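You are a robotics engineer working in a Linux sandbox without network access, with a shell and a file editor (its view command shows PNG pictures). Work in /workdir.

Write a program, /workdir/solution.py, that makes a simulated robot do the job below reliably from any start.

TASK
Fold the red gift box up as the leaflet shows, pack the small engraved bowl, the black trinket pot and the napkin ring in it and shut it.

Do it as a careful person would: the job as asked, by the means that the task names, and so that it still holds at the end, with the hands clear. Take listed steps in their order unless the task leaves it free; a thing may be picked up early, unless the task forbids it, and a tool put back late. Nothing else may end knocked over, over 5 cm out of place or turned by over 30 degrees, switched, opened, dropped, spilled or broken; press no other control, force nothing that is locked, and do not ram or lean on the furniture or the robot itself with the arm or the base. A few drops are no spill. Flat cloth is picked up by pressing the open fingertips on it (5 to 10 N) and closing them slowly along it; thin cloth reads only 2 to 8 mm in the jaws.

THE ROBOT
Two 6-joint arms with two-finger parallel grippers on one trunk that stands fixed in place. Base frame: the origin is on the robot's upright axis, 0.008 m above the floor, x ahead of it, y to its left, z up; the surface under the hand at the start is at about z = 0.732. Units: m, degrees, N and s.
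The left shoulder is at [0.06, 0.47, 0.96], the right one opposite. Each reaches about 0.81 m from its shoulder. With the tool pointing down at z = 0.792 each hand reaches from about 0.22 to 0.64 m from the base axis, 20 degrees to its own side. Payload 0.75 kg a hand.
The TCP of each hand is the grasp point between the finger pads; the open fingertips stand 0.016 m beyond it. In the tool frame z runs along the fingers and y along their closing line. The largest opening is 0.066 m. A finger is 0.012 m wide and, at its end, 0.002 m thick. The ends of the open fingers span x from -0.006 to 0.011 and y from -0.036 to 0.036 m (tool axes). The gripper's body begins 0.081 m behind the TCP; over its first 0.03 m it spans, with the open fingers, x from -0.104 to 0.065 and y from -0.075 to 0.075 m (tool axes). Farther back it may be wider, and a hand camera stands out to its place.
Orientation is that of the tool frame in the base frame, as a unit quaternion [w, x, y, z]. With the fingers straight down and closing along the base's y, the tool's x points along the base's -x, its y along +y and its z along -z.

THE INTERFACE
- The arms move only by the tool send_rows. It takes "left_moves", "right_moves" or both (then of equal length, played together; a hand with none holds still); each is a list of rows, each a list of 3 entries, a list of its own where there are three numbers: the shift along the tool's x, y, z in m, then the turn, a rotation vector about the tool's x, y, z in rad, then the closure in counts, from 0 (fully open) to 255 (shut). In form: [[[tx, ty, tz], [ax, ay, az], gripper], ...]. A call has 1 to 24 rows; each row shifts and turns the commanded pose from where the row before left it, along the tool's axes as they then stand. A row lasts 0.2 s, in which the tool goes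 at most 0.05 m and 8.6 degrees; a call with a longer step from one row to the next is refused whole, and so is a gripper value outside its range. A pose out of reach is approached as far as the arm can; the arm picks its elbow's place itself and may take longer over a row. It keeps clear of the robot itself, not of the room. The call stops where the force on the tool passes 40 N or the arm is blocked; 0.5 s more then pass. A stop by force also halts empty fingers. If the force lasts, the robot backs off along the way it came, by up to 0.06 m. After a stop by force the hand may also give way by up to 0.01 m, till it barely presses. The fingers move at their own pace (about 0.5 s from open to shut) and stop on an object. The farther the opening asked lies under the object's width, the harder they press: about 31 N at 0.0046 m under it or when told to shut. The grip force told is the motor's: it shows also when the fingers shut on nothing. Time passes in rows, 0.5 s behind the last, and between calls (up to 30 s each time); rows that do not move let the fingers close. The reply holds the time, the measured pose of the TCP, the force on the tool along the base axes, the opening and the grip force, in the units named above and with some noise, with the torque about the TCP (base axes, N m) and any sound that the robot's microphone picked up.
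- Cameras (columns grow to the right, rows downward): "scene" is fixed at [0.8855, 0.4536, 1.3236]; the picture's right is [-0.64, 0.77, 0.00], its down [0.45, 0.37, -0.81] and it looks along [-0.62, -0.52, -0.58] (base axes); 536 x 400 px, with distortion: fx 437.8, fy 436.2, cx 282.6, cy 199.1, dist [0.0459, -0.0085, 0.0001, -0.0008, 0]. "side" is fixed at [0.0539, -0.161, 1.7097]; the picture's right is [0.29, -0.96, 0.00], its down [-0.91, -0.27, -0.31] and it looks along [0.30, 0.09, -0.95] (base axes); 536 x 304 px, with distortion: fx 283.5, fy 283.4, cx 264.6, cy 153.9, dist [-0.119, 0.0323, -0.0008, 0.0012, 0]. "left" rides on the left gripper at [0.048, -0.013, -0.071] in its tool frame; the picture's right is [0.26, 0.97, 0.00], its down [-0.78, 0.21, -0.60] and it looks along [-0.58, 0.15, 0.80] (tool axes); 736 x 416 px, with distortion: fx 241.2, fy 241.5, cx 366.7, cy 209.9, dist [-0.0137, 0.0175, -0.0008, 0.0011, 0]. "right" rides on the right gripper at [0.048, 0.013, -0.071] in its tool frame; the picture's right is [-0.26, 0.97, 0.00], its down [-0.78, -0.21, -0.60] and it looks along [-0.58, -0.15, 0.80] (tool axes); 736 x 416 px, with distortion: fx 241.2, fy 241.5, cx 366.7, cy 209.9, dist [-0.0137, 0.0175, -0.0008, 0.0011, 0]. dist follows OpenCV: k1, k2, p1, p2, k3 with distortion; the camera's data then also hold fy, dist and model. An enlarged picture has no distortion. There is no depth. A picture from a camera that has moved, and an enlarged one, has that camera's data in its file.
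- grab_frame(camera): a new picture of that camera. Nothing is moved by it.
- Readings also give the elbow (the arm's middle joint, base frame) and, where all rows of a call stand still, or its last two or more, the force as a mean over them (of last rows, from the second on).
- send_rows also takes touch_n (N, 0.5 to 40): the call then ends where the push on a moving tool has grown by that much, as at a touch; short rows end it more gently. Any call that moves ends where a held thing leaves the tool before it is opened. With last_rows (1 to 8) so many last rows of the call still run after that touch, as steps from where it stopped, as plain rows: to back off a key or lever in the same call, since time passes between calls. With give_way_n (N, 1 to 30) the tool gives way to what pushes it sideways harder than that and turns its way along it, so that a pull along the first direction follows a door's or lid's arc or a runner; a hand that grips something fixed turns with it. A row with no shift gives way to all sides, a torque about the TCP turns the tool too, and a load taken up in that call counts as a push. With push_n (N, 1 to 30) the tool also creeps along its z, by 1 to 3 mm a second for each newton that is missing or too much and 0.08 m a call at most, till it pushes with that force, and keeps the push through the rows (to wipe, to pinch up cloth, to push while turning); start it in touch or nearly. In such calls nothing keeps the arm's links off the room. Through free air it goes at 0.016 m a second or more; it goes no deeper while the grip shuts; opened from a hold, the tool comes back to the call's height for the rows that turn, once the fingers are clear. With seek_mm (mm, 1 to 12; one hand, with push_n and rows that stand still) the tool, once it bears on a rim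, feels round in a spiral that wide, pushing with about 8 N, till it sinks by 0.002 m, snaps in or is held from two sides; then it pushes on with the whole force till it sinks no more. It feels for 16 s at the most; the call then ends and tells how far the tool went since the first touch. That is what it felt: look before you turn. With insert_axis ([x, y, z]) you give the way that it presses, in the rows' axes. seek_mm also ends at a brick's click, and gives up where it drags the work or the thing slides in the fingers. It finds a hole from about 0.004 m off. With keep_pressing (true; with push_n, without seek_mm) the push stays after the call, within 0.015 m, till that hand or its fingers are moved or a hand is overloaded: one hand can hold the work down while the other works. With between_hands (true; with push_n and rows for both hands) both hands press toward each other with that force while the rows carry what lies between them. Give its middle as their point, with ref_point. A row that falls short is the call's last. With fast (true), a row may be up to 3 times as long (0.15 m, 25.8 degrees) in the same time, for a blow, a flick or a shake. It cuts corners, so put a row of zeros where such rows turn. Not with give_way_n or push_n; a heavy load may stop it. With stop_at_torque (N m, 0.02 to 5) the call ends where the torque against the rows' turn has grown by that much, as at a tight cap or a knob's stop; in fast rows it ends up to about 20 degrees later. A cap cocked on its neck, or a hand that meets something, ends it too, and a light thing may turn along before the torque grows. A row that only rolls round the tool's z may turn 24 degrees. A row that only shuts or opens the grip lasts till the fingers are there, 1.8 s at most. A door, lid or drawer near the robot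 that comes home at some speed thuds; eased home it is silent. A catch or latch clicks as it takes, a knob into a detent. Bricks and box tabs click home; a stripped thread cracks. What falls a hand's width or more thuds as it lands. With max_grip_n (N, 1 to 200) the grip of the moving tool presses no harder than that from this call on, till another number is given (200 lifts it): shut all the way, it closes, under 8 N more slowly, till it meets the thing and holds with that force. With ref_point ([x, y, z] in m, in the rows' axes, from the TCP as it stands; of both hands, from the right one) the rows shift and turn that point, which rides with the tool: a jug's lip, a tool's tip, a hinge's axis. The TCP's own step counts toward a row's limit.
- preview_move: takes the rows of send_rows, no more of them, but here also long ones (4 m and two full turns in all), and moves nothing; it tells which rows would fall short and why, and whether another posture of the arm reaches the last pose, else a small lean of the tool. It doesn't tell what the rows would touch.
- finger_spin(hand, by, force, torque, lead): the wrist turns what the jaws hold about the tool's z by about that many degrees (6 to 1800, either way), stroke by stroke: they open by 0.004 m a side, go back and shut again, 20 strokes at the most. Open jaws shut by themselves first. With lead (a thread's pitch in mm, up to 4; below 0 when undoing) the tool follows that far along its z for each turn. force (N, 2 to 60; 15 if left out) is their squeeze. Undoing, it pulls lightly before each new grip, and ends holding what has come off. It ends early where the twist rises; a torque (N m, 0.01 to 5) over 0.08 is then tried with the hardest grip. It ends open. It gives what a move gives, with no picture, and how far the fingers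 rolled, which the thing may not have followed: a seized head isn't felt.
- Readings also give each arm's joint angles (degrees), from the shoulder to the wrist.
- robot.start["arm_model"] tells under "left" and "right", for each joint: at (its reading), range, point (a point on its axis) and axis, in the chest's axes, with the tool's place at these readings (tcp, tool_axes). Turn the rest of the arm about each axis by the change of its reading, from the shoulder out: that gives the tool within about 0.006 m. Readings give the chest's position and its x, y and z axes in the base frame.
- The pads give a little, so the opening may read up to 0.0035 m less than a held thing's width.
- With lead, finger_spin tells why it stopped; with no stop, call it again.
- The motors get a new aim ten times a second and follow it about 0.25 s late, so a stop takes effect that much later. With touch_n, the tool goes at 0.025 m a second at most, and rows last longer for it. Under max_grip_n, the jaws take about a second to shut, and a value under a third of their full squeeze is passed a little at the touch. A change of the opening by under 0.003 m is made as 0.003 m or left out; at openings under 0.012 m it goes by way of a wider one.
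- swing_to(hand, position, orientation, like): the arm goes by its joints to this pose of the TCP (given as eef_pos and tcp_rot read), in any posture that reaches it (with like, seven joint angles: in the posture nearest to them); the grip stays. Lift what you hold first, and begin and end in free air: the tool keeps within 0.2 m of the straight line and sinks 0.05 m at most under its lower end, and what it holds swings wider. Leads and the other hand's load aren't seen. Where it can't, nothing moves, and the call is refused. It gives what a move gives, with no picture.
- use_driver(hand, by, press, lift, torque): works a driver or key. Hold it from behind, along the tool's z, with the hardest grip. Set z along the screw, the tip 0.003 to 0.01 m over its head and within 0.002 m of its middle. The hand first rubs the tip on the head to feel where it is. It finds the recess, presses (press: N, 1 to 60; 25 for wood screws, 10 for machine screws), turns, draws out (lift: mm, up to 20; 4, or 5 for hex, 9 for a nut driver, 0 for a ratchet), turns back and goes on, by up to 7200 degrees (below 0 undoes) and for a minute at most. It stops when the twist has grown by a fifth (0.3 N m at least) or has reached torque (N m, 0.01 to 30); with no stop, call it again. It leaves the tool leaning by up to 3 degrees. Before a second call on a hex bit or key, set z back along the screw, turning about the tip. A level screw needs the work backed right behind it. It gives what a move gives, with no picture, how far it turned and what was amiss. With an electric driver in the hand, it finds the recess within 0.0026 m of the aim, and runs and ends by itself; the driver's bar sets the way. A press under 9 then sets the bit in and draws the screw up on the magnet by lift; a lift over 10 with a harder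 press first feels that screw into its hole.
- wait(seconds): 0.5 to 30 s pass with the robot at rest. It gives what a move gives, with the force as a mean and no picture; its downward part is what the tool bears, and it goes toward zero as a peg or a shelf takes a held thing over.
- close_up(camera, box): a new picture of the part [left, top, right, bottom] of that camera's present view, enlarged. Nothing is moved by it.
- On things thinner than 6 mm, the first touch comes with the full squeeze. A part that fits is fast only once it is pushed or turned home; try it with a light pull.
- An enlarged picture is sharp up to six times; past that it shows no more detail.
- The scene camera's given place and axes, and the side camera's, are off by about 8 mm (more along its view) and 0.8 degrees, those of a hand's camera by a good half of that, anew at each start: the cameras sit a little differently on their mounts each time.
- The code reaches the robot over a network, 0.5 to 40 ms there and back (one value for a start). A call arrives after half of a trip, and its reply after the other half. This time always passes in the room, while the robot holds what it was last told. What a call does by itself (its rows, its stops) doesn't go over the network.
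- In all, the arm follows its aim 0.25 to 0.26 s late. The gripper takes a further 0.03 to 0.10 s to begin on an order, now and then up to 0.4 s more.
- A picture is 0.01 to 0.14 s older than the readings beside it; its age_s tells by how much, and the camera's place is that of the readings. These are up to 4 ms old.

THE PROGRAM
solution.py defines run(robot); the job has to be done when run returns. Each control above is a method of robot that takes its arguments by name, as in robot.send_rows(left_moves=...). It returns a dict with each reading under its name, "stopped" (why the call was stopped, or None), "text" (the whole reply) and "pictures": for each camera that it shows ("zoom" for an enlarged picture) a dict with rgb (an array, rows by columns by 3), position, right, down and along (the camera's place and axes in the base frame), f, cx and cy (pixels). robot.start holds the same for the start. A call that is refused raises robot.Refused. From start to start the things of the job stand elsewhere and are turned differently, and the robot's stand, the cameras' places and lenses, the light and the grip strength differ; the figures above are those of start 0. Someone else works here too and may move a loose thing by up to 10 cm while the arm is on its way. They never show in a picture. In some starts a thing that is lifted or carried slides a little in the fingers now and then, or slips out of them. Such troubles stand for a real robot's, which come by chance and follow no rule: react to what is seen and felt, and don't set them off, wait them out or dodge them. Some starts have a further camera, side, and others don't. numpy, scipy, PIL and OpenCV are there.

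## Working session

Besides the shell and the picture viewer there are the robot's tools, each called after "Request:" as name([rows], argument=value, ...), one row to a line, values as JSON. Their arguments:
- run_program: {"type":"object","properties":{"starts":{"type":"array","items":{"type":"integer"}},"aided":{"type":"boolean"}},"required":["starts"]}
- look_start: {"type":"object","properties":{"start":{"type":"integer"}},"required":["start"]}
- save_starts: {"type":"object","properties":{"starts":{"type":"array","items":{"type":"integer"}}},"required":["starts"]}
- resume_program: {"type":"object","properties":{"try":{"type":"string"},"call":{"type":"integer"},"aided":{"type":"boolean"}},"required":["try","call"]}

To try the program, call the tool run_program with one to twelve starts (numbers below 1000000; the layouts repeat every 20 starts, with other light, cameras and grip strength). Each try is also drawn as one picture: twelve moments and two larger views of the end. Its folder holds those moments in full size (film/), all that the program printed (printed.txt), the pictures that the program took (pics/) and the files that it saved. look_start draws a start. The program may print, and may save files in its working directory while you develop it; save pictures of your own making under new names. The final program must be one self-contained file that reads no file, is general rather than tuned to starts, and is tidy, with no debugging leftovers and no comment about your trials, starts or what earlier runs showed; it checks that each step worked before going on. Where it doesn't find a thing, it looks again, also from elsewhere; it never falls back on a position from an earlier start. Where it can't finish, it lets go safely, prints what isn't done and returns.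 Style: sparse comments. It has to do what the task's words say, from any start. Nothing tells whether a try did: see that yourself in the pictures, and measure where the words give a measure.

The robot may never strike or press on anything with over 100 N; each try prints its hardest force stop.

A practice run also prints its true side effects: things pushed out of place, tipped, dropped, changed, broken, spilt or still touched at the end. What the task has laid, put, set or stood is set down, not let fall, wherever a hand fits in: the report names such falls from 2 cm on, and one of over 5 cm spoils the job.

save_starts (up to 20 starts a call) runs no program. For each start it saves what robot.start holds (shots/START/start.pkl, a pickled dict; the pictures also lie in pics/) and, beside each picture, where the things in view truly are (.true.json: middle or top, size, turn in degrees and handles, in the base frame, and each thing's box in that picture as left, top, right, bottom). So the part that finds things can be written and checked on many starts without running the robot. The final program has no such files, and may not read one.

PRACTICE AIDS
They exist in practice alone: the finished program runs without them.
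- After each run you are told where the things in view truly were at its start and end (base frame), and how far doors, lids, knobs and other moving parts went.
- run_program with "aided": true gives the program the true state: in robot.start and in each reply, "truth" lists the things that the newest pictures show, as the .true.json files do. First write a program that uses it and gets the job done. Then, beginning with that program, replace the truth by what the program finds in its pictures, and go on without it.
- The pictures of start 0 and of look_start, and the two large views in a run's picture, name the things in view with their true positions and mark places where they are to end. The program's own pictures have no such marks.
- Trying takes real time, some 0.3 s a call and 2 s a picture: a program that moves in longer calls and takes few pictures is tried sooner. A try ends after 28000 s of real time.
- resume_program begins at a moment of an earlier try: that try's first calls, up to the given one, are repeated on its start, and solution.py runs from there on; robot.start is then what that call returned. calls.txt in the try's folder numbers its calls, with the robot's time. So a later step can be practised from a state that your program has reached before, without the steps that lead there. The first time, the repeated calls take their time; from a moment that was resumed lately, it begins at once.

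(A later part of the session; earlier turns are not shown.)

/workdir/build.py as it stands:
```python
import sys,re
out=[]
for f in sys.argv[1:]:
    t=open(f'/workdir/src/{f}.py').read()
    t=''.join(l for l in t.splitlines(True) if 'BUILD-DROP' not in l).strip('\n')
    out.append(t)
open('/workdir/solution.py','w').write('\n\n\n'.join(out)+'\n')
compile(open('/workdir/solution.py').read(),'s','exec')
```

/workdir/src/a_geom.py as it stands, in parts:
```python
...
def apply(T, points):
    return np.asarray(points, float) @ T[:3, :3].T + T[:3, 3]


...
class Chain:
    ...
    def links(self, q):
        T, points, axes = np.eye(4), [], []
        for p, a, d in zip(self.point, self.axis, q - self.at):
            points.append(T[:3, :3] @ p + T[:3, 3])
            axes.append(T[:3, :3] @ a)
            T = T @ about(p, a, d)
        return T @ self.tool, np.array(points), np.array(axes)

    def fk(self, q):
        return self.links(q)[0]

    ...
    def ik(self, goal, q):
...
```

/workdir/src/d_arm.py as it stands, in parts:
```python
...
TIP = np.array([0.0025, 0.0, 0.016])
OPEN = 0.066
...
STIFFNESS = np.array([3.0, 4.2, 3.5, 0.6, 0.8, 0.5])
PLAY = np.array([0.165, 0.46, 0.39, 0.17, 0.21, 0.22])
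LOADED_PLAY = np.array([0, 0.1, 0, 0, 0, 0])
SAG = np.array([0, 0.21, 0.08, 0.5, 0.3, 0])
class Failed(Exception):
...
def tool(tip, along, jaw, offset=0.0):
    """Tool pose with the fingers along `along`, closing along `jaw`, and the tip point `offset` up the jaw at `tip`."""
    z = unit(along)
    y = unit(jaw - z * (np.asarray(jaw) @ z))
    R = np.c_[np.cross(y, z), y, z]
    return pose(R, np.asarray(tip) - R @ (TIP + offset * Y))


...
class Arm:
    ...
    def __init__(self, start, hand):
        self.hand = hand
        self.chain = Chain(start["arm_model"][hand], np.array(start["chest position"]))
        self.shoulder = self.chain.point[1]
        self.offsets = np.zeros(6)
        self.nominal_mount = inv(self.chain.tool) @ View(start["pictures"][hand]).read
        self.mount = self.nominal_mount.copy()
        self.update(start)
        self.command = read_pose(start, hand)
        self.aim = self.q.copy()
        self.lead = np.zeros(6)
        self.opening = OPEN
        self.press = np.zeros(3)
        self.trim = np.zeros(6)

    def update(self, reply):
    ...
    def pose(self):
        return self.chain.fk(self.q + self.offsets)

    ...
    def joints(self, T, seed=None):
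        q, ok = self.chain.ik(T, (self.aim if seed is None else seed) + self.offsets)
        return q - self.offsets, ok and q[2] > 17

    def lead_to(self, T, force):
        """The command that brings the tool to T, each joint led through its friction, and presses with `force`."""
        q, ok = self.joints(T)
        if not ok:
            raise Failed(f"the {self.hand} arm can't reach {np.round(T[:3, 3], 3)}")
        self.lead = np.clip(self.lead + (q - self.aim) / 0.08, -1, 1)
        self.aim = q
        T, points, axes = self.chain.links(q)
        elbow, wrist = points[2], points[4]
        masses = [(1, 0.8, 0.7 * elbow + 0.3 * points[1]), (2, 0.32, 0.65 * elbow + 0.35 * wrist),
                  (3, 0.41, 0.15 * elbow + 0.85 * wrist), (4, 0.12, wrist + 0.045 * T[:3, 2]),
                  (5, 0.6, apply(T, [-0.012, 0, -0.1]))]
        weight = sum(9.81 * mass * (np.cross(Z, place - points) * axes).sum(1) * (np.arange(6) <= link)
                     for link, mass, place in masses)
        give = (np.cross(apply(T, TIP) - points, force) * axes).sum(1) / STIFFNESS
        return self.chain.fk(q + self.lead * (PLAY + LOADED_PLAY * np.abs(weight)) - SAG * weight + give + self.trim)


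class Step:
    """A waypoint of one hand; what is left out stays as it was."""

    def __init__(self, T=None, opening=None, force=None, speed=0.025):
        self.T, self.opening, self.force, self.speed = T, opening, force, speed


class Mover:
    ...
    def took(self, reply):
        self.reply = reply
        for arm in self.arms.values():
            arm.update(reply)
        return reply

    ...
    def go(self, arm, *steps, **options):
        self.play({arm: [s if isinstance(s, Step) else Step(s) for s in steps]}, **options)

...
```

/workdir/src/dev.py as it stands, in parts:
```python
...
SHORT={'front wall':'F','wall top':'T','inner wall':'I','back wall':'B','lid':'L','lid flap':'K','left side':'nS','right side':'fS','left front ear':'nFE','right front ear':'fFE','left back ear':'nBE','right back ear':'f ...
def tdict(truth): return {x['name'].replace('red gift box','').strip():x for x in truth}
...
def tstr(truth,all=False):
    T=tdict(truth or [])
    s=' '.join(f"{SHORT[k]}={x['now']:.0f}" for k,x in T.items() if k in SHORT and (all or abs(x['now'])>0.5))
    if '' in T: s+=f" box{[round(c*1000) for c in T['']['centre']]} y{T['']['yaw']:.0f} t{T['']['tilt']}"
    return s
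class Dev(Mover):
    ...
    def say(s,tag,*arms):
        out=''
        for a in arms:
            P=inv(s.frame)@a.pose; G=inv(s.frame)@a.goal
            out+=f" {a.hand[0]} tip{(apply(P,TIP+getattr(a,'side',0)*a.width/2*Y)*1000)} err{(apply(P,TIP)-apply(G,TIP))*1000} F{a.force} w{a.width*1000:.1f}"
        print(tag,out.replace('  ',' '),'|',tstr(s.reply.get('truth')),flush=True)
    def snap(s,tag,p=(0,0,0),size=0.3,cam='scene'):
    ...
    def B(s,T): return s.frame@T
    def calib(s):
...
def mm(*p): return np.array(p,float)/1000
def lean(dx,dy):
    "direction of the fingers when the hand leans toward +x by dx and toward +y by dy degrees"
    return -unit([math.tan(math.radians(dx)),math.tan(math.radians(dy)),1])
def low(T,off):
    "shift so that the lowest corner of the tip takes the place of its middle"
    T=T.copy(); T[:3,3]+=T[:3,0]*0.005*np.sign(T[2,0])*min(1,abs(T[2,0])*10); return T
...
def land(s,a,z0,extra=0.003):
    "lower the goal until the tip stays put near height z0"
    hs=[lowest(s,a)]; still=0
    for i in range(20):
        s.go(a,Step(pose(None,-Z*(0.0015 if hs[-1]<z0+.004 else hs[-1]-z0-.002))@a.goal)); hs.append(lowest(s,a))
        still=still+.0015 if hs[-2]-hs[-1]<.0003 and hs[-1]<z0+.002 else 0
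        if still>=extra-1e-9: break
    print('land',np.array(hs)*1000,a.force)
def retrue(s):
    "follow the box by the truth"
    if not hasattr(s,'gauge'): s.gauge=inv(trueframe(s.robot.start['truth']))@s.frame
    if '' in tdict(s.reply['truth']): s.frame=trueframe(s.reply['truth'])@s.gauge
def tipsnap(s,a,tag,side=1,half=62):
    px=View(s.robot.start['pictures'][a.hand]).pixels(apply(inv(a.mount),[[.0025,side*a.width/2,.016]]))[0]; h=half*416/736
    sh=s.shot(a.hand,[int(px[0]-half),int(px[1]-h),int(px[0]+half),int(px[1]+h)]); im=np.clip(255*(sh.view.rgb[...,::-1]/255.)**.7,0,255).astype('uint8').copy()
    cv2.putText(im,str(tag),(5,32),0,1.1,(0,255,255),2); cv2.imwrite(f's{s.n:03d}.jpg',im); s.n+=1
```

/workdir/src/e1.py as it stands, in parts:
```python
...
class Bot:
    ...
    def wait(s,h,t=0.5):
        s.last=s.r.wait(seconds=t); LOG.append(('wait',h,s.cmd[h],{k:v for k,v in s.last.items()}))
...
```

View /tmp/a.png

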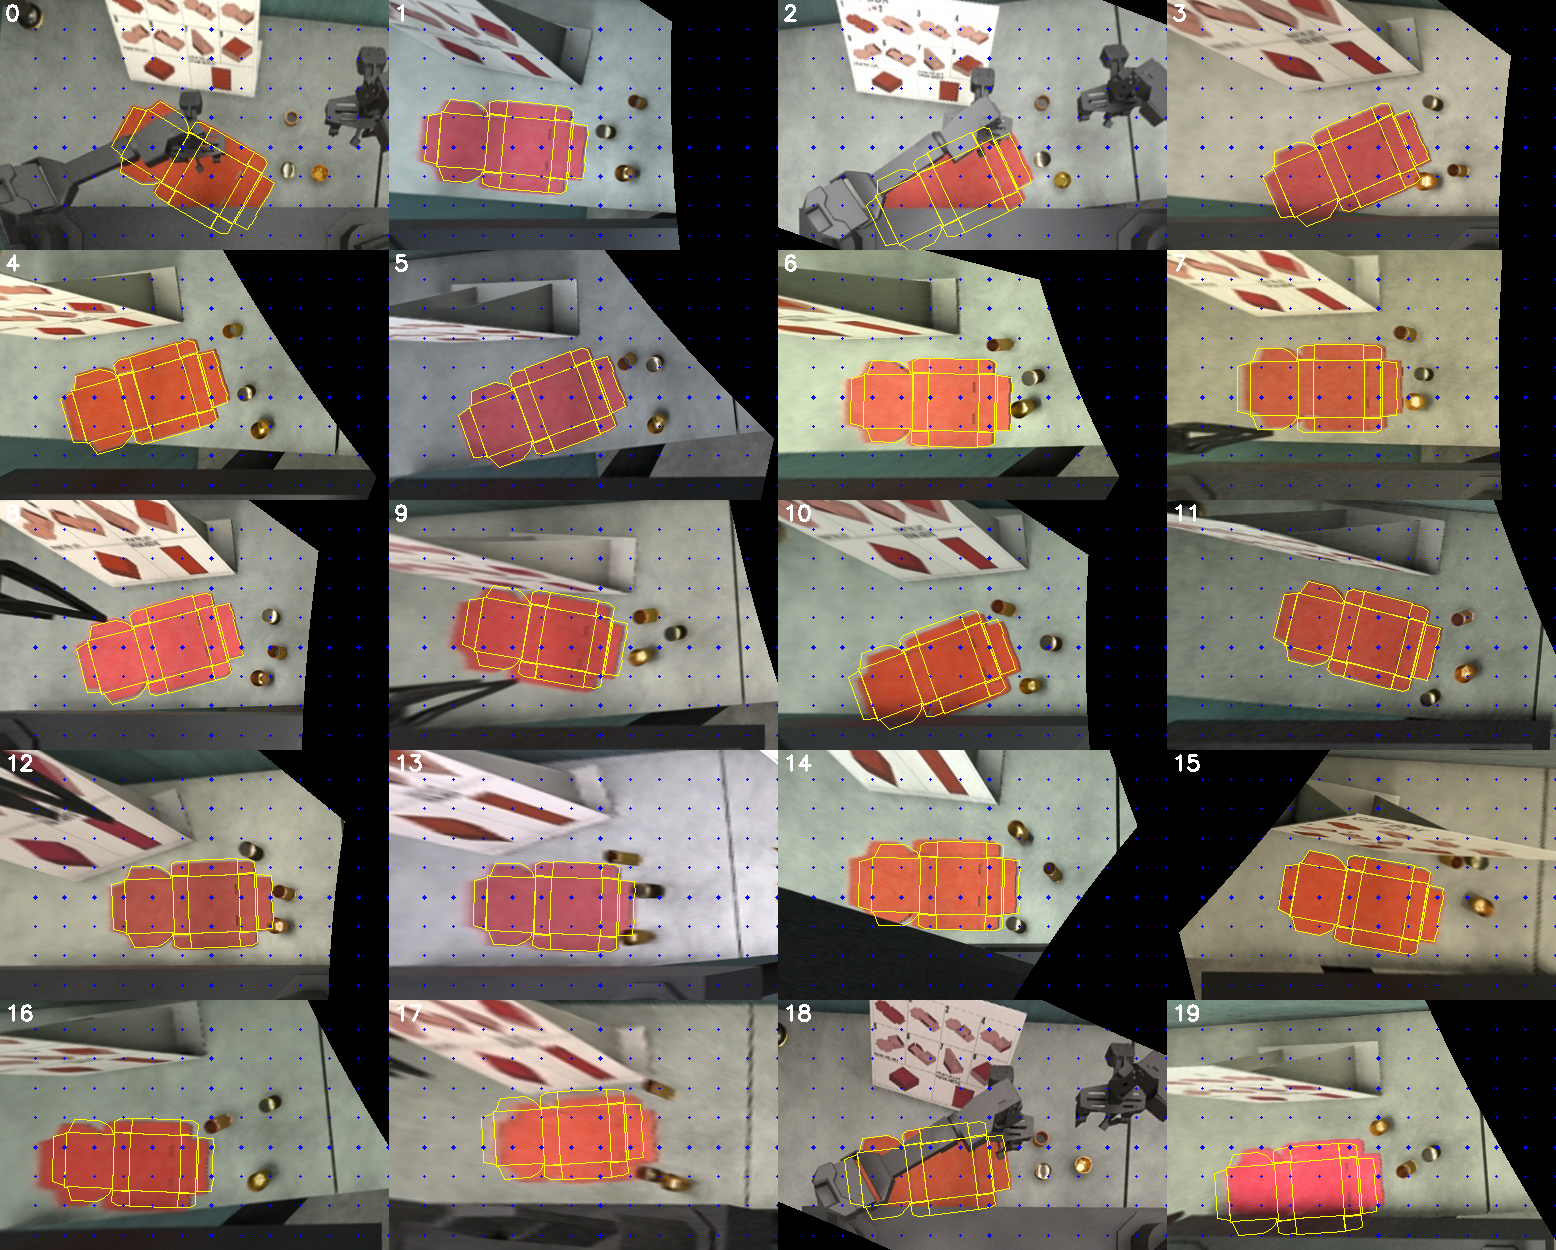

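```bash
cd /workdir && cat > src/x.py <<'EOF'
def ang(s,k):
    T=tdict(s.reply.get('truth') or []); n=[a for a,b in SHORT.items() if b==k][0]
    return T[n]['now'] if n in T else -1
def run(robot):
    s=Dev(robot); s.calib(); L,R=s.left,s.right; L.side=1; retrue(s)
    H=lambda z:s.B(low(tool(mm(-55,-20,z),lean(-10,-25),-X),0))
    s.go(R,Step(H(80),opening=0),H(10)); land(s,R,.0016,.0015); s.go(R,Step(force=[3,0,-20]),Step()); s.say('hold',R); retrue(s)
    def F(r,th,dz=0,w=OPEN,tilt=6):
        p=mm(96.5+r*math.cos(math.radians(th)),40,r*math.sin(math.radians(th))-1.+dz)
        return s.B(tool(p,lean(tilt,0),X,w/2))
    for pre,speed in((7,.008),(11,.008),(11,.02),(15,.008),(15,.02)):
        retrue(s)
        s.go(L,Step(F(58,0,40),opening=OPEN),F(58,0,10)); land(s,L,-.0012)
        w=OPEN-2*(5+pre)/1000
        s.go(L,Step(pose(None,-Z*(OPEN-w)/2*.11-Z*.001)@L.goal,opening=w),Step()); s.say('close',L,R); tipsnap(s,L,'close')
        s.go(L,*[Step(F(53-pre,th,w=w),speed=speed) for th in(10,25,45)]); s.say('up',L); tipsnap(s,L,'up')
        s.go(L,F(65,45,w=w),F(70,8,w=w)); s.say('free',L,R); s.snap('free',cam='left'); retrue(s)
        if ang(s,'fS')>8: break
    else: return
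    s.go(L,F(50,4,w=w,tilt=25),F(42,15,w=w,tilt=25),F(42,30,w=w,tilt=20))
    for top in (60,80,100,120,140,160):
        s.go(L,*[Step(F(42,th,w=w),speed=.008) for th in range(40,top+1,10)],Step()); s.say(top,L)
        s.go(L,*[Step(F(42,th,w=w),speed=.008) for th in range(top,30,-10)],Step(F(45,15,w=w),speed=.008)); print('back',tstr(s.reply['truth']))
        s.snap(top,cam='left')
    s.took(robot.wait(seconds=30)); s.say('wait',L)
EOF
python3 build.py a_geom b_model c_vision d_arm e_track dev x
```

```text
(no output)
```

Request:
run_program(starts=[6], aided=true)

```text
start 6: the program crashed; ended at 86 s after 76 calls; force stops 0; side effects: bx box is still touched; bx box right side is still touched; picture: runs/026_start6/film.png
truly, at the start (base frame, m): red gift box middle [0.381, 0.123, 0.739], turned -1.0 degrees; small engraved bowl middle [0.375, -0.149, 0.75], turned -117.0 degrees; red gift box inside top [0.381, 0.125, 0.741], turned -1.0 degrees; black trinket pot middle [0.471, -0.169, 0.749], turned 127.0 degrees; napkin ring middle [0.579, -0.065, 0.75], turned -116.0 degrees; red gift box front wall middle [0.379, 0.01, 0.739], turned to -0.0 degrees (shut 90.0, open 0.0); red gift box left side middle [0.257, 0.125, 0.739], turned to 0.0 degrees (shut 90.0, open 0.0); red gift box left front ear middle [0.256, 0.012, 0.739], turned to -0.0 degrees (shut 90.0, open 0.0); red gift box wall top middle [0.379, -0.02, 0.739], turned to -0.0 degrees (shut 90.0, open 0.0); red gift box inner wall middle [0.379, -0.049, 0.739], turned to -0.0 degrees (shut 90.0, open 0.0); red gift box back wall middle [0.382, 0.237, 0.739], turned to -0.0 degrees (shut 90.0, open 0.0); red gift box right side middle [0.504, 0.122, 0.739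], turned to 0.0 degrees (shut 90.0, open 0.0); red gift box left back ear middle [0.259, 0.237, 0.739], turned to 0.0 degrees (shut 90.0, open 0.0); red gift box right front ear middle [0.502, 0.009, 0.739], turned to -0.0 degrees (shut 90.0, open 0.0); red gift box right back ear middle [0.505, 0.234, 0.739], turned to 0.0 degrees (shut 90.0, open 0.0); red gift box lid middle [0.383, 0.345, 0.739], turned to 0.0 degrees (shut 90.0, open 0.0)
truly, at the end (base frame, m): red gift box middle [0.37, 0.128, 0.739], turned 5.0 degrees; small engraved bowl middle [0.375, -0.149, 0.75], turned -117.0 degrees; red gift box inside top [0.37, 0.129, 0.741], turned 5.0 degrees; black trinket pot middle [0.471, -0.169, 0.749], turned 127.0 degrees; napkin ring middle [0.579, -0.065, 0.75], turned -116.0 degrees; red gift box right side middle [0.492, 0.138, 0.745], turned to 13.3 degrees (shut 90.0, open 0.0); red gift box left side middle [0.247, 0.118, 0.739], turned to 0.1 degrees (shut 90.0, open 0.0); red gift box right back ear middle [0.482, 0.25, 0.745], turned to 0.0 degrees (shut 90.0, open 0.0); red gift box front wall middle [0.379, 0.015, 0.739], turned to 0.1 degrees (shut 90.0, open 0.0); red gift box left front ear middle [0.256, 0.005, 0.739], turned to 0.0 degrees (shut 90.0, open 0.0); red gift box wall top middle [0.381, -0.015, 0.739], turned to 0.0 degrees (shut 90.0, open 0.0); red gift box back wall middle [0.361, 0.241, 0.739], turned to 0.0 degrees (shut 90.0, open 0.0); red gift box left back ear middle [0.238, 0.23, 0.739], turned to 0.1 degrees (shut 90.0, open 0.0); red gift box right front ear middle [0.501, 0.025, 0.745], turned to 0.0 degrees (shut 90.0, open 0.0); red gift box inner wall middle [0.384, -0.044, 0.739], turned to 0.0 degrees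 (shut 90.0, open 0.0); red gift box right lid wing middle [0.464, 0.361, 0.739], turned to 0.0 degrees (shut 90.0, open 0.0)
truly, parts that move: red gift box front wall turns from 90 (shut) to 0 (open) degrees: -0 at the start, -0 to 0.1 on the way, 0.1 at the end; red gift box left side turns from 90 (shut) to 0 (open) degrees: 0 at the start, 0 to 0.1 on the way, 0.1 at the end; red gift box left front ear turns from 90 (shut) to 0 (open) degrees: -0 at the start, -0 to -0 on the way, 0 at the end; red gift box wall top turns from 90 (shut) to 0 (open) degrees: -0 at the start, -0 to -0 on the way, 0 at the end; red gift box inner wall turns from 90 (shut) to 0 (open) degrees: -0 at the start, -0 to -0 on the way, 0 at the end; red gift box back wall turns from 90 (shut) to 0 (open) degrees: -0 at the start, -0 to -0 on the way, 0 at the end; red gift box right side turns from 90 (shut) to 0 (open) degrees: 0 at the start, 0 to 38.5 on the way, 13.3 at the end; red gift box left back ear turns from 90 (shut) to 0 (open) degrees: 0 at the start, 0 to 0.1 on the way, 0.1 at the end
59.3 -15.9  3.2] err[-4.3 0.6 4.9] F[-0.1 12.3 22.6] w0.0 |  box[379, 124, 739] y0 t0
land [ 8.1 -0.5 -0.7 -0.6] [-10.2   8.1   6.1]
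close  l tip[144.8 46.2 -0.1] err[5.7 6.1 2.1] F[-1.2 6.9 2.6] w35.0 r tip[-59.6 -15.3  2.9] err[-6.3 0.3 4.6] F[-1.9 8.7 26.3] w0.0 |  box[376, 125, 739] y2 t0
up  l tip[126.5 38.7 29.4] err[ 0.6 -1.3 0.7] F[11.3 -6.7 -3.2] w33.4 |  box[376, 125, 739] y2 t0
free  l tip[165.7 40.4  9.6] err[0.2 0.3 0.8] F[-12.6  7.  2.1] w33.4 r tip[-59.5 -15.4  2.9] err[-6.2 0.2 4.6] F[-1.1 10. 22.6] w0.0 |  box[376, 125, 739] y2 t0
land [10.5 -0.5 -0.5 -0.6] [-7.2  6.3  6.9]
close  l tip[145.2 43.6 -0.9] err[6.6 3.5 3.6] F[8.4 1.4 8.9] w33.9 r tip[-58.5 -14.7  3.3] err[-7.6 0.2 4.9] F[ 0.6 7.8 23. ] w0.0 |  box[373, 126, 739] y3 t0
up  l tip[126.8 37.6 28.4] err[ 0.7 -2.5 -0.5] F[ 8.9 -5.4 -3.9] w33.8 | fS=3 box[373, 126, 739] y3 t0
free  l tip[164.3 41.  9.6] err[-1.4 1.  0.9] F[-11.4  6.9  0.8] w33.8 r tip[-58.6 -14.7  3.3] err[-7.7 0.2 4.9] F[-2.4 8.1 24. ] w0.0 | fS=3 box[373, 126, 739] y3 t0
land [11.1 -0.8 -0.8 -0.8] [-7.4  5.6  8. ]
close  l tip[144.5 45.9  1.5] err[8.7 5.8 6.7] F[-0.5 7.9 6.9] w28.2 r tip[-57.7 -14.9  3.3] err[-9.5 0.4 4.9] F[-1.9 5.2 25.2] w0.0 | fS=5 box[370, 128, 739] y5 t0
up  l tip[133.6 45.5 29.7] err[9.7 5.3 3.5] F[15.5 -4.8 -3.8] w27.0 | fS=38 box[370, 128, 739] y5 t0
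free  l tip[163.2 39.6  9.8] err[-2.5 -0.4 1.1] F[-12.8  6.  2.4] w25.9 r tip[-57.6 -14.9  3.2] err[-9.4 0.3 4.8] F[-3.5 6.1 21.8] w0.0 | fS=13 box[370, 128, 739] y5 t0
Traceback (most recent call last):
  File "solution.py", line 670, in run
    s.go(L,F(50,4,w=w,tilt=25),F(42,15,w=w,tilt=25),F(42,30,w=w,tilt=20))
    ~~~~^^^^^^^^^^^^^^^^^^^^^^^^^^^^^^^^^^^^^^^^^^^^^^^^^^^^^^^^^^^^^^^^^
  File "solution.py", line 373, in go
    self.play({arm: [s if isinstance(s, Step) else Step(s) for s in steps]}, **options)
    ~~~~~~~~~^^^^^^^^^^^^^^^^^^^^^^^^^^^^^^^^^^^^^^^^^^^^^^^^^^^^^^^^^^^^^^^^^^^^^^^^^^
  File "solution.py", line 356, in play
    commands[arm] = arm.lead_to(between(a, b, s), arm.press)
                    ~~~~~~~~~~~^^^^^^^^^^^^^^^^^^^^^^^^^^^^^
  File "solution.py", line 296, in lead_to
    raise Failed(f"the {self.hand} arm can't reach {np.round(T[:3, 3], 3)}")
<run_path>.Failed: the left arm can't reach [0.5 0.2 0.8]
```

```bash
cd /workdir && cat > src/x.py <<'EOF'
def ang(s,k):
    T=tdict(s.reply.get('truth') or []); n=[a for a,b in SHORT.items() if b==k][0]
    return T[n]['now'] if n in T else -1
def run(robot):
    s=Dev(robot); s.calib(); L,R=s.left,s.right; L.side=1; retrue(s)
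    H=lambda z:s.B(low(tool(mm(-55,30,z),lean(-10,-28),-X),0))
    s.go(R,Step(H(80),opening=0),H(10)); land(s,R,.0016,.0015); s.go(R,Step(force=[3,0,-22]),Step()); s.say('hold',R); retrue(s)
    def F(r,th,dz=0,w=OPEN,tilt=6,dx=0):
        p=mm(96.5+r*math.cos(math.radians(th))+dx,40,r*math.sin(math.radians(th))-1.+dz)
        return s.B(tool(p,lean(tilt,0),X,w/2))
    for pre,speed in((12,.02),)*5:
        retrue(s)
        s.go(L,Step(F(58,0,40),opening=OPEN),F(58,0,10)); land(s,L,-.0012)
        w=OPEN-2*(5+pre)/1000
        s.go(L,Step(pose(None,-Z*(OPEN-w)/2*.11-Z*.001)@L.goal,opening=w),Step()); s.say('close',L)
        s.go(L,*[Step(F(53-pre,th,w=w),speed=speed) for th in(10,25,45)]); s.say('up',L)
        s.go(L,F(65,45,w=w),F(70,8,w=w)); s.say('free',L); retrue(s)
        if ang(s,'fS')>10: break
    else: return
    w=.06
    def E(th): return F(53,th,-9,w,dx=1.6*math.sin(math.radians(th))-(4 if th<50 else 0)) if th<=90 else F(44,th,0,w,dx=1.6)
    for top,dwell in ((40,0),(40,20),(60,0),(80,0),(100,0),(100,20),(120,0),(140,0),(160,0),(160,20)):
        a=max(13,int(ang(s,'fS')))
        s.go(L,Step(F(53,a,-9,w,dx=12),opening=w),*[Step(E(th),speed=.008) for th in [*range(a,top,10),top]],Step()); p=ang(s,'fS')
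        if dwell: s.took(robot.wait(seconds=dwell))
        s.go(L,*[Step(E(th),speed=.008) for th in range(top,a,-10)],Step(F(53,a,-9,w,dx=12),speed=.008)); print(top,dwell,p,'->',ang(s,'fS'),tstr(s.reply['truth']))
        s.snap(top,cam='left'); retrue(s)
    for i in range(3): s.took(robot.wait(seconds=30)); print(ang(s,'fS'))
EOF
python3 build.py a_geom b_model c_vision d_arm e_track dev x
```

```text
(no output)
```

Request:
run_program(starts=[6], aided=true)

```text
start 6: the program ran to its end; ended at 292 s after 94 calls; force stops 0; side effects: bx box is still touched; picture: runs/027_start6/film.png
truly, at the start (base frame, m): red gift box middle [0.381, 0.123, 0.739], turned -1.0 degrees; small engraved bowl middle [0.375, -0.149, 0.75], turned -117.0 degrees; red gift box inside top [0.381, 0.125, 0.741], turned -1.0 degrees; black trinket pot middle [0.471, -0.169, 0.749], turned 127.0 degrees; napkin ring middle [0.579, -0.065, 0.75], turned -116.0 degrees; red gift box front wall middle [0.379, 0.01, 0.739], turned to -0.0 degrees (shut 90.0, open 0.0); red gift box left side middle [0.257, 0.125, 0.739], turned to 0.0 degrees (shut 90.0, open 0.0); red gift box left front ear middle [0.256, 0.012, 0.739], turned to -0.0 degrees (shut 90.0, open 0.0); red gift box wall top middle [0.379, -0.02, 0.739], turned to -0.0 degrees (shut 90.0, open 0.0); red gift box inner wall middle [0.379, -0.049, 0.739], turned to -0.0 degrees (shut 90.0, open 0.0); red gift box back wall middle [0.382, 0.237, 0.739], turned to -0.0 degrees (shut 90.0, open 0.0); red gift box right side middle [0.504, 0.122, 0.739], turned to 0.0 degrees (shut 90.0, open 0.0); red gift box left back ear middle [0.259, 0.237, 0.739], turned to 0.0 degrees (shut 90.0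, open 0.0); red gift box right front ear middle [0.502, 0.009, 0.739], turned to -0.0 degrees (shut 90.0, open 0.0); red gift box right back ear middle [0.505, 0.234, 0.739], turned to 0.0 degrees (shut 90.0, open 0.0); red gift box lid middle [0.383, 0.345, 0.739], turned to 0.0 degrees (shut 90.0, open 0.0)
truly, at the end (base frame, m): red gift box middle [0.374, 0.123, 0.739], turned 2.0 degrees; small engraved bowl middle [0.375, -0.149, 0.75], turned -117.0 degrees; red gift box inside top [0.374, 0.124, 0.741], turned 2.0 degrees; black trinket pot middle [0.471, -0.169, 0.749], turned 127.0 degrees; napkin ring middle [0.579, -0.065, 0.75], turned -116.0 degrees; red gift box right side middle [0.473, 0.126, 0.766], turned to 85.1 degrees (shut 90.0, open 0.0); red gift box left side middle [0.251, 0.118, 0.739], turned to 0.0 degrees (shut 90.0, open 0.0); red gift box right back ear middle [0.473, 0.238, 0.765], turned to -7.3 degrees (shut 90.0, open 0.0); red gift box back wall middle [0.371, 0.236, 0.739], turned to 0.0 degrees (shut 90.0, open 0.0); red gift box left back ear middle [0.248, 0.231, 0.739], turned to 0.1 degrees (shut 90.0, open 0.0); red gift box front wall middle [0.378, 0.009, 0.739], turned to 0.0 degrees (shut 90.0, open 0.0); red gift box right front ear middle [0.481, 0.014, 0.765], turned to -7.3 degrees (shut 90.0, open 0.0); red gift box left front ear middle [0.255, 0.006, 0.739], turned to 0.0 degrees (shut 90.0, open 0.0); red gift box wall top middle [0.379, -0.021, 0.739], turned to 0.0 degrees (shut 90.0, open 0.0); red gift box right lid wing middle [0.479, 0.351, 0.739], turned to 0.0 degrees (shut 90.0, open 0.0); red gift box lid middle [0.367, 0.344, 0.739], turned to -0.0 degrees (shut 90.0, open 0.0)
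truly, parts that move: red gift box front wall turns from 90 (shut) to 0 (open) degrees: -0 at the start, -0 to 0.1 on the way, 0 at the end; red gift box left side turns from 90 (shut) to 0 (open) degrees: 0 at the start, 0 to 0 on the way, 0 at the end; red gift box left front ear turns from 90 (shut) to 0 (open) degrees: -0 at the start, -0 to 0.1 on the way, 0 at the end; red gift box wall top turns from 90 (shut) to 0 (open) degrees: -0 at the start, -0 to -0 on the way, 0 at the end; red gift box inner wall turns from 90 (shut) to 0 (open) degrees: -0 at the start, -0 to -0 on the way, 0 at the end; red gift box back wall turns from 90 (shut) to 0 (open) degrees: -0 at the start, -0 to -0 on the way, 0 at the end; red gift box right side turns from 90 (shut) to 0 (open) degrees: 0 at the start, 0 to 142.8 on the way, 85.1 at the end; red gift box left back ear turns from 90 (shut) to 0 (open) degrees: 0 at the start, 0 to 0.1 on the way, 0.1 at the end
cal [3. 3. 5. 7. 3. 4. 3. 5. 4. 4. 4. 5.] [384.5 120.8 737.4] [ 0.8  0.1  0.  -0.2 -2.1  1.2] [-1.7  0.3  0.   1.8  1.7 -1.3]
mounts [(array([-4.3, -3.3, -3.6]), array([-3.8, -3.2, -3.4])), (array([ 4.7, -2.1, -5.1]), array([ 5.1, -2.2, -4.8]))]
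land [10.7  2.3  2.7] [-3.3 -7.4  1.2]
hold  r tip[-57.2 32.8  3.4] err[-2.2 -1.6 -0.4] F[ 2.9 12.3 22. ] w0.0 |  box[380, 121, 739] y-1 t0
land [ 6.8  0.4 -0.7 -0.8 -0.6] [-3.7  3.7  2.7]
close  l tip[145.1 44.8  0.4] err[6.8 4.7 2.8] F[-1.7 4.8 1.4] w33.3 | fS=1 box[377, 122, 739] y0 t0
up  l tip[128.  38.  28.5] err[ 2.6 -1.9 0.4] F[11.4 -6.6 -2.9] w31.8 |  box[377, 122, 739] y0 t0
free  l tip[164.2 38.6 10. ] err[-1.5 -1.3 1.2] F[-12.6  7.4  0.9] w31.8 |  box[377, 122, 739] y0 t0
land [11.5  0.1 -0.6 -0.8 -0.8] [-11.2   7.6   7.6]
close  l tip[145.8 42.7 -0.7] err[7.5 2.7 6.3] F[-2.4 6.5 5.6] w33.4 |  box[375, 122, 739] y1 t0
up  l tip[125.9 38.9 29. ] err[ 0.2 -1.1 0.9] F[10. -6.3 -2.3] w32.3 | fS=2 box[375, 122, 739] y1 t0
free  l tip[164.3 41.2  9.2] err[-1.6 1.1 0.5] F[-12.5  7.5 -0.2] w32.3 | fS=2 box[375, 122, 739] y1 t0
land [10.1  1.7 -0.5 -0.8 -0.9] [-0.8  2.1  5.9]
close  l tip[146.4 40.7  0.1] err[8.3 0.6 5.7] F[ 9.6 -1.5 2.4] w33.0 | fS=3 box[373, 123, 739] y2 t0
up  l tip[134.3 40.3 32.3] err[8.4 0.2 4. ] F[15.3 -6.8 -3.7] w32.8 | fS=41 box[373, 123, 739] y2 t0
free  l tip[165.2 40.9  8.9] err[-0.5 0.8 0.2] F[-12.9  7.2  1.1] w31.8 | fS=15 box[373, 123, 739] y2 t0
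40 0 37.8 -> 17.4 fS=17 box[373, 123, 739] y2 t0
40 20 40.3 -> 19.6 fS=20 box[373, 123, 739] y2 t0
60 0 56.5 -> 24.2 fS=24 box[373, 123, 739] y2 t0
80 0 75.0 -> 36.2 fS=36 box[373, 123, 739] y2 t0
100 0 94.7 -> 46.8 fS=47 box[373, 123, 739] y2 t0
100 20 94.2 -> 54.6 fS=55 box[373, 123, 739] y2 t0
120 0 111.9 -> 59.1 fS=59 box[373, 123, 739] y2 t0
140 0 129.0 -> 66.7 fS=67 box[374, 123, 739] y2 t0
160 0 139.8 -> 74.4 fS=74 fBE=-1 fFE=-1 box[374, 123, 739] y2 t0
160 20 140.2 -> 85.1 fS=85 fBE=-7 fFE=-7 box[374, 123, 739] y2 t0
85.1
85.1
85.1
```

```bash
cd /workdir
python3 - <<'EOF'
import re
p='src/d_arm.py'; t=open(p).read()
old=t[t.index("    def lead_to(self"):t.index("class Step:")]
new='''    def loads(self, q):
        """Joint torques from the arm's weight, and per newton pushed at the fingertip."""
        T, points, axes = self.chain.links(q)
        elbow, wrist = points[2], points[4]
        masses = [(1, 0.8, 0.7 * elbow + 0.3 * points[1]), (2, 0.32, 0.65 * elbow + 0.35 * wrist),
                  (3, 0.41, 0.15 * elbow + 0.85 * wrist), (4, 0.12, wrist + 0.045 * T[:3, 2]),
                  (5, 0.6, apply(T, [-0.012, 0, -0.1]))]
        weight = sum(9.81 * mass * (np.cross(Z, place - points) * axes).sum(1) * (np.arange(6) <= link)
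                     for link, mass, place in masses)
        return weight, np.cross(axes, apply(T, TIP) - points)

    def lead_to(self, T, force):
        """The command that brings the tool to T, each joint led through its friction, and presses with `force`."""
        q, ok = self.joints(T)
        if not ok:
            raise Failed(f"the {self.hand} arm can't reach {np.round(T[:3, 3], 3)}")
        self.lead = np.clip(self.lead + (q - self.aim) / 0.08, -1, 1)
        self.aim = q
        weight, levers = self.loads(q)
        return self.chain.fk(q + self.lead * (PLAY + LOADED_PLAY * np.abs(weight)) - SAG * weight
                             + levers @ force / STIFFNESS)

    @property
    def felt(self):
        """The force that the fingertip exerts, from how far the joints trail their command."""
        weight, levers = self.loads(self.q)
        trail = self.chain.ik(self.command, self.q)[0] - self.q + SAG * weight
        play = PLAY + LOADED_PLAY * np.abs(weight)
        return np.linalg.lstsq(levers / (STIFFNESS * play)[:, None], trail / play, rcond=None)[0]


'''
t=t.replace(old,new).replace("        self.trim = np.zeros(6)\n","")
open(p,'w').write(t)
p='src/dev.py'; t=open(p).read()
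t=t.replace("F{a.force} w","F{a.felt} w")
t+='''
def ang(s,k):
    T=tdict(s.reply.get('truth') or []); n=[a for a,b in SHORT.items() if b==k][0]
    return T[n]['now'] if n in T else -1
'''
open(p,'w').write(t)
EOF
cat > src/x.py <<'EOF'
def run(robot):
    s=Dev(robot); s.calib(); L,R=s.left,s.right; L.side=1; retrue(s)
    H=lambda z:s.B(low(tool(mm(-55,30,z),lean(-10,-28),-X),0))
    s.go(R,Step(H(80),opening=0),H(10)); land(s,R,.0016,.0015); s.go(R,Step(force=[0,0,-22]),Step()); s.say('hold',R); retrue(s)
    def F(r,th,dz=0,w=OPEN,tilt=5,dx=0):
        p=mm(96.5+r*math.cos(math.radians(th))+dx,30,r*math.sin(math.radians(th))-1.+dz)
        return s.B(tool(p,lean(tilt,0),X,w/2))
    for f in (5,8,11):
        retrue(s)
        s.go(L,Step(F(57,0,40),opening=OPEN,force=[0,0,0]),F(57,0,10)); s.say('air',L); land(s,L,-.0012); s.say('down',L)
        s.play({L:[Step(pose(None,-X*.004)@L.goal,force=[-f,0,0],speed=.001),Step()],R:[Step(force=[f*.6,0,-22]),Step()]}); s.say(f,L,R); retrue(s)
        for th in(2,4,6,8,9):
            s.go(L,Step(F(53,th),speed=.002)); s.say(th,L)
        for i in range(3): s.took(robot.wait(seconds=5)); print(ang(s,'fS'),end=' ')
        for g in np.arange(f-1,-1,-1):
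            if ang(s,'fS')<2: break
            s.go(L,Step(force=[-g,0,0])); s.say(f'g{g}',L)
        s.play({L:[Step(F(60,9),force=[0,0,0]),Step(F(60,0,30))],R:[Step(force=[0,0,-22])]})
EOF
python3 build.py a_geom b_model c_vision d_arm e_track dev x
```

```text
(no output)
```

Request:
run_program(starts=[6], aided=true)

```text
start 6: the program ran to its end; ended at 152 s after 99 calls; force stops 0; side effects: bx box is still touched; picture: runs/028_start6/film.png
truly, at the start (base frame, m): red gift box middle [0.381, 0.123, 0.739], turned -1.0 degrees; small engraved bowl middle [0.375, -0.149, 0.75], turned -117.0 degrees; red gift box inside top [0.381, 0.125, 0.741], turned -1.0 degrees; black trinket pot middle [0.471, -0.169, 0.749], turned 127.0 degrees; napkin ring middle [0.579, -0.065, 0.75], turned -116.0 degrees; red gift box front wall middle [0.379, 0.01, 0.739], turned to -0.0 degrees (shut 90.0, open 0.0); red gift box left side middle [0.257, 0.125, 0.739], turned to 0.0 degrees (shut 90.0, open 0.0); red gift box left front ear middle [0.256, 0.012, 0.739], turned to -0.0 degrees (shut 90.0, open 0.0); red gift box wall top middle [0.379, -0.02, 0.739], turned to -0.0 degrees (shut 90.0, open 0.0); red gift box inner wall middle [0.379, -0.049, 0.739], turned to -0.0 degrees (shut 90.0, open 0.0); red gift box back wall middle [0.382, 0.237, 0.739], turned to -0.0 degrees (shut 90.0, open 0.0); red gift box right side middle [0.504, 0.122, 0.739], turned to 0.0 degrees (shut 90.0, open 0.0); red gift box left back ear middle [0.259, 0.237, 0.739], turned to 0.0 degrees (shut 90.0, open 0.0); red gift box right front ear middle [0.502, 0.009, 0.739], turned to -0.0 degrees (shut 90.0, open 0.0); red gift box right back ear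 middle [0.505, 0.234, 0.739], turned to 0.0 degrees (shut 90.0, open 0.0); red gift box lid middle [0.383, 0.345, 0.739], turned to 0.0 degrees (shut 90.0, open 0.0)
truly, at the end (base frame, m): red gift box middle [0.375, 0.121, 0.739], turned 1.0 degrees; small engraved bowl middle [0.375, -0.149, 0.75], turned -117.0 degrees; red gift box inside top [0.375, 0.123, 0.741], turned 1.0 degrees; black trinket pot middle [0.471, -0.169, 0.749], turned 127.0 degrees; napkin ring middle [0.579, -0.065, 0.75], turned -116.0 degrees; red gift box right side middle [0.498, 0.124, 0.741], turned to 3.6 degrees (shut 90.0, open 0.0); red gift box left side middle [0.251, 0.119, 0.739], turned to 0.0 degrees (shut 90.0, open 0.0); red gift box right back ear middle [0.495, 0.236, 0.741], turned to 0.0 degrees (shut 90.0, open 0.0); red gift box back wall middle [0.372, 0.235, 0.739], turned to 0.0 degrees (shut 90.0, open 0.0); red gift box left back ear middle [0.249, 0.231, 0.739], turned to 0.1 degrees (shut 90.0, open 0.0); red gift box right front ear middle [0.5, 0.011, 0.741], turned to 0.0 degrees (shut 90.0, open 0.0); red gift box front wall middle [0.377, 0.008, 0.739], turned to 0.0 degrees (shut 90.0, open 0.0); red gift box left front ear middle [0.254, 0.006, 0.739], turned to 0.0 degrees (shut 90.0, open 0.0); red gift box wall top middle [0.377, -0.022, 0.739], turned to -0.0 degrees (shut 90.0, open 0.0); red gift box lid middle [0.37, 0.343, 0.739], turned to -0.0 degrees (shut 90.0, open 0.0); red gift box left lid wing middle [0.257, 0.344, 0.739], turned to 0.0 degrees (shut 90.0, open 0.0)
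truly, parts that move: red gift box front wall turns from 90 (shut) to 0 (open) degrees: -0 at the start, -0 to 0.1 on the way, 0 at the end; red gift box left side turns from 90 (shut) to 0 (open) degrees: 0 at the start, 0 to 0 on the way, 0 at the end; red gift box left front ear turns from 90 (shut) to 0 (open) degrees: -0 at the start, -0 to -0 on the way, 0 at the end; red gift box wall top turns from 90 (shut) to 0 (open) degrees: -0 at the start, -0 to -0 on the way, -0 at the end; red gift box inner wall turns from 90 (shut) to 0 (open) degrees: -0 at the start, -0 to -0 on the way, -0 at the end; red gift box back wall turns from 90 (shut) to 0 (open) degrees: -0 at the start, -0 to -0 on the way, 0 at the end; red gift box right side turns from 90 (shut) to 0 (open) degrees: 0 at the start, 0 to 15.9 on the way, 3.6 at the end; red gift box left back ear turns from 90 (shut) to 0 (open) degrees: 0 at the start, 0 to 0.1 on the way, 0.1 at the end
2] w65.9 | fS=12 box[376, 121, 739] y1 t0
g5  l tip[146.4 31.  10.5] err[-2.3 0.7 3.7] F[-3.3 -1.2 -7.6] w65.9 | fS=12 box[376, 121, 739] y1 t0
g4  l tip[146.5 30.8 10.6] err[-2.3 0.7 3.7] F[-2.6 -0.8 -5.4] w65.9 | fS=12 box[376, 121, 739] y1 t0
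g3  l tip[146.6 30.7 10.6] err[-2.2 0.6 3.7] F[-1.6 -0.9 -6.1] w65.9 | fS=12 box[376, 121, 739] y1 t0
g2  l tip[144.2 27.6 10. ] err[-4.5 -2.5 3.1] F[-0.1 -0.7 -4.8] w65.9 |  box[376, 121, 739] y1 t0
air  l tip[154.  29.1 11. ] err[ 0.5 -1.  1.9] F[ 0.5 -0.7 -9.5] w65.9 |  box[376, 121, 739] y1 t0
land [11. -1. -1. -1.] [-5.4  4.3  6.3]
down  l tip[152.9 29.9 -1. ] err[-0.3 -0.2 3.2] F[ 1.2 -0.9 -6.4] w65.4 |  box[376, 121, 739] y1 t0
11  l tip[148.5 29.2  2.8] err[-1.1 -1.  7.2] F[-8.5 -1.5 -8.8] w66.1 r tip[-56.  34.1  3.2] err[-7.2 -4. -1.4] F[ 9.3  5.7 -21. ] w0.0 | fS=4 box[376, 121, 739] y1 t0
2  l tip[148.  29.2  7.3] err[-1.5 -0.8 6.8] F[-9.2 -0.7 -9.7] w66.1 | fS=9 box[376, 121, 739] y1 t0
4  l tip[147.9 29.4  8.6] err[-1.5 -0.6 6.3] F[ -9.1 -0.9 -11.3] w66.1 | fS=10 box[376, 121, 739] y1 t0
6  l tip[147.2 29.5 10.4] err[-2.1 -0.5 6.3] F[-9.1 -0.7 -8.7] w66.1 | fS=12 box[375, 121, 739] y1 t0
8  l tip[146.7 29.8 12.7] err[-2.3 -0.2 6.8] F[-8.9 -0.6 -8.2] w66.1 | fS=15 box[375, 121, 739] y1 t0
9  l tip[146.4 29.9 13.2] err[-2.4 -0.1 6.4] F[-8.7 -0.8 -9.7] w66.1 | fS=15 box[375, 121, 739] y1 t0
15.7 15.9 15.9 g10  l tip[145.6 30.7 13.6] err[-3.3 0.5 6.9] F[-7.1 -1.3 -9.6] w66.1 | fS=16 box[374, 121, 739] y1 t0
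g9  l tip[145.6 30.8 13.6] err[-3.3 0.6 6.9] F[-6.1 -1.3 -9.3] w66.1 | fS=16 box[374, 121, 739] y1 t0
g8  l tip[145.5 30.8 13.5] err[-3.3 0.6 6.8] F[-5.1 -1.2 -9.3] w65.9 | fS=16 box[374, 122, 739] y1 t0
g7  l tip[145.7 30.8 13.1] err[-3.  0.5 6.3] F[-4.6 -0.9 -6.8] w65.9 | fS=15 box[374, 122, 739] y1 t0
g6  l tip[145.7 30.7 13. ] err[-3.  0.4 6.2] F[-3.6 -0.9 -7. ] w65.9 | fS=15 box[374, 122, 739] y1 t0
g5  l tip[145.6 30.6 13.1] err[-3.1 0.4 6.3] F[-2.5 -1.5 -7. ] w65.9 | fS=15 box[374, 122, 739] y1 t0
g4  l tip[145.6 30.6 13.1] err[-3.1 0.4 6.3] F[-1.5 -1.5 -7. ] w65.9 | fS=15 box[374, 122, 739] y1 t0
g3  l tip[142.9 27.1 12.5] err[-5.9 -2.9 5.7] F[-0.3 -0.4 -1.6] w65.9 | fS=4 box[374, 121, 739] y1 t0
g2  l tip[142.4 26.6 12.4] err[-6.3 -3.4 5.6] F[ 0.7 -0.2 -1. ] w65.9 | fS=4 box[374, 121, 739] y1 t0
g1  l tip[143.1 27.5 12.4] err[-5.7 -2.4 5.4] F[ 1.5 -1.1 -1.1] w65.9 | fS=4 box[375, 121, 739] y1 t0
g0  l tip[145.1 27.2 12.5] err[-3.7 -2.8 5.2] F[ 1. -0.4 1.1] w65.9 | fS=4 box[375, 121, 739] y1 t0
```

```bash
cd /workdir && head -22 runs/028*/printed.txt | cut -c1-200
```

```text
cal [3. 3. 5. 5. 2. 6. 3. 5. 5. 5. 3. 5.] [384.7 120.9 737.7] [ 0.7  0.1 -0.  -0.2 -2.   1.2] [-1.7  0.3 -0.1  1.9  1.8 -1.3]
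mounts [(array([-4.4, -3.3, -3.6]), array([-3.8, -3.2, -3.4])), (array([ 4.7, -2.1, -5. ]), array([ 5.1, -2.2, -4.8]))]
land [9.8 3.5 3.5] [-3.3 -9.   2.1]
hold  r tip[-58.5 30.9  3.4] err[-3.4 -3.5 -1.2] F[ 1.2  2.2 -19. ] w0.0 |  box[379, 120, 739] y-1 t0
air  l tip[149.5 32.2  5.5] err[-3.9 2.2 -3. ] F[ 1.6 -1.5 -4.9] w65.9 |  box[379, 120, 739] y-1 t0
land [ 5.5  1.4  0.5 -0.9 -1.  -0.9] [-10.9   7.9   6.1]
down  l tip[150.6 31.7 -0.8] err[-2.7 1.6 1.2] F[ 1.8 -1.8 -5. ] w65.6 |  box[379, 120, 739] y-1 t0
5  l tip[148.5 28.8  0.6] err[-0.9 -1.2 2.4] F[-3.7 -1. -7.1] w65.9 r tip[-57.  33.4  3.3] err[-4. -4.1 -1.3] F[ 5.2  5.7 -22.3] w0.0 | fS=2 box[379, 120, 739] y-1 t0
2  l tip[148.1 29.1  3. ] err[-1.3 -0.9 2.3] F[-5.5 0.9 1. ] w65.9 | fS=4 box[379, 120, 739] y-1 t0
4  l tip[147.9 29.1  4.6] err[-1.4 -0.9 2.1] F[-5.  0.7 -2.4] w65.9 | fS=6 box[379, 120, 739] y0 t0
6  l tip[147.8 29.3  6.3] err[-1.4 -0.7 1.9] F[-5.3 0.6 -0.6] w65.9 | fS=8 box[379, 120, 739] y0 t0
8  l tip[147.5 29.3  7.7] err[-1.4 -0.7 1.5] F[-5.  0.3 -3. ] w65.9 | fS=9 box[378, 120, 739] y0 t0
9  l tip[147.4 29.5  8.4] err[-1.3 -0.5 1.3] F[-5.1 0.4 -2.5] w65.9 | fS=10 box[378, 120, 739] y0 t0
10.1 10.1 10.1 g4  l tip[146.8 30.1  8.4] err[-1.9 0.1 1.5] F[-3.2 -0.6 -6.1] w65.9 | fS=10 box[378, 120, 739] y0 t0
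g3  l tip[146.8 30.2  8.8] err[-1.9 0.2 1.9] F[-2.1 -0.7 -6. ] w65.9 | fS=11 box[378, 120, 739] y0 t0
g2  l tip[144.9 28.5  8.1] err[-3.9 -1.6 1.1] F[-1.2 -0.1 0. ] w65.9 |  box[378, 120, 739] y0 t0
air  l tip[153.2 29.5  9.7] err[-0.2 -0.5 0.8] F[ 0.8 -1.3 -11.8] w65.9 |  box[378, 120, 739] y0 t0
land [ 9.7  2.1 -0.7 -0.7 -0.8] [-2.8  3.3  5.7]
down  l tip[153.2 29.4 -0.8] err[-0.2 -0.5 3.6] F[ 1.4 -1.5 -9.5] w65.8 |  box[378, 120, 739] y0 t0
8  l tip[147.8 28.2 -0.8] err[-1.6 -1.7 3.9] F[-5.9 -0.9 -9.7] w65.9 r tip[-57.1 33.7  3.2] err[-5.7 -4.6 -1.4] F[ 9.3 11.7 -28.7] w0.0 |  box[377, 120, 739] y0 t0
2  l tip[148.4 29.2  5.9] err[-1.1 -0.7 5.4] F[-6.9 -0.6 -7.6] w66.1 | fS=7 box[377, 120, 739] y0 t0
4  l tip[148.1 29.6  7.1] err[-1.3 -0.4 4.7] F[-7. -0.3 -6.8] w66.1 | fS=9 box[377, 120, 739] y0 t0
```

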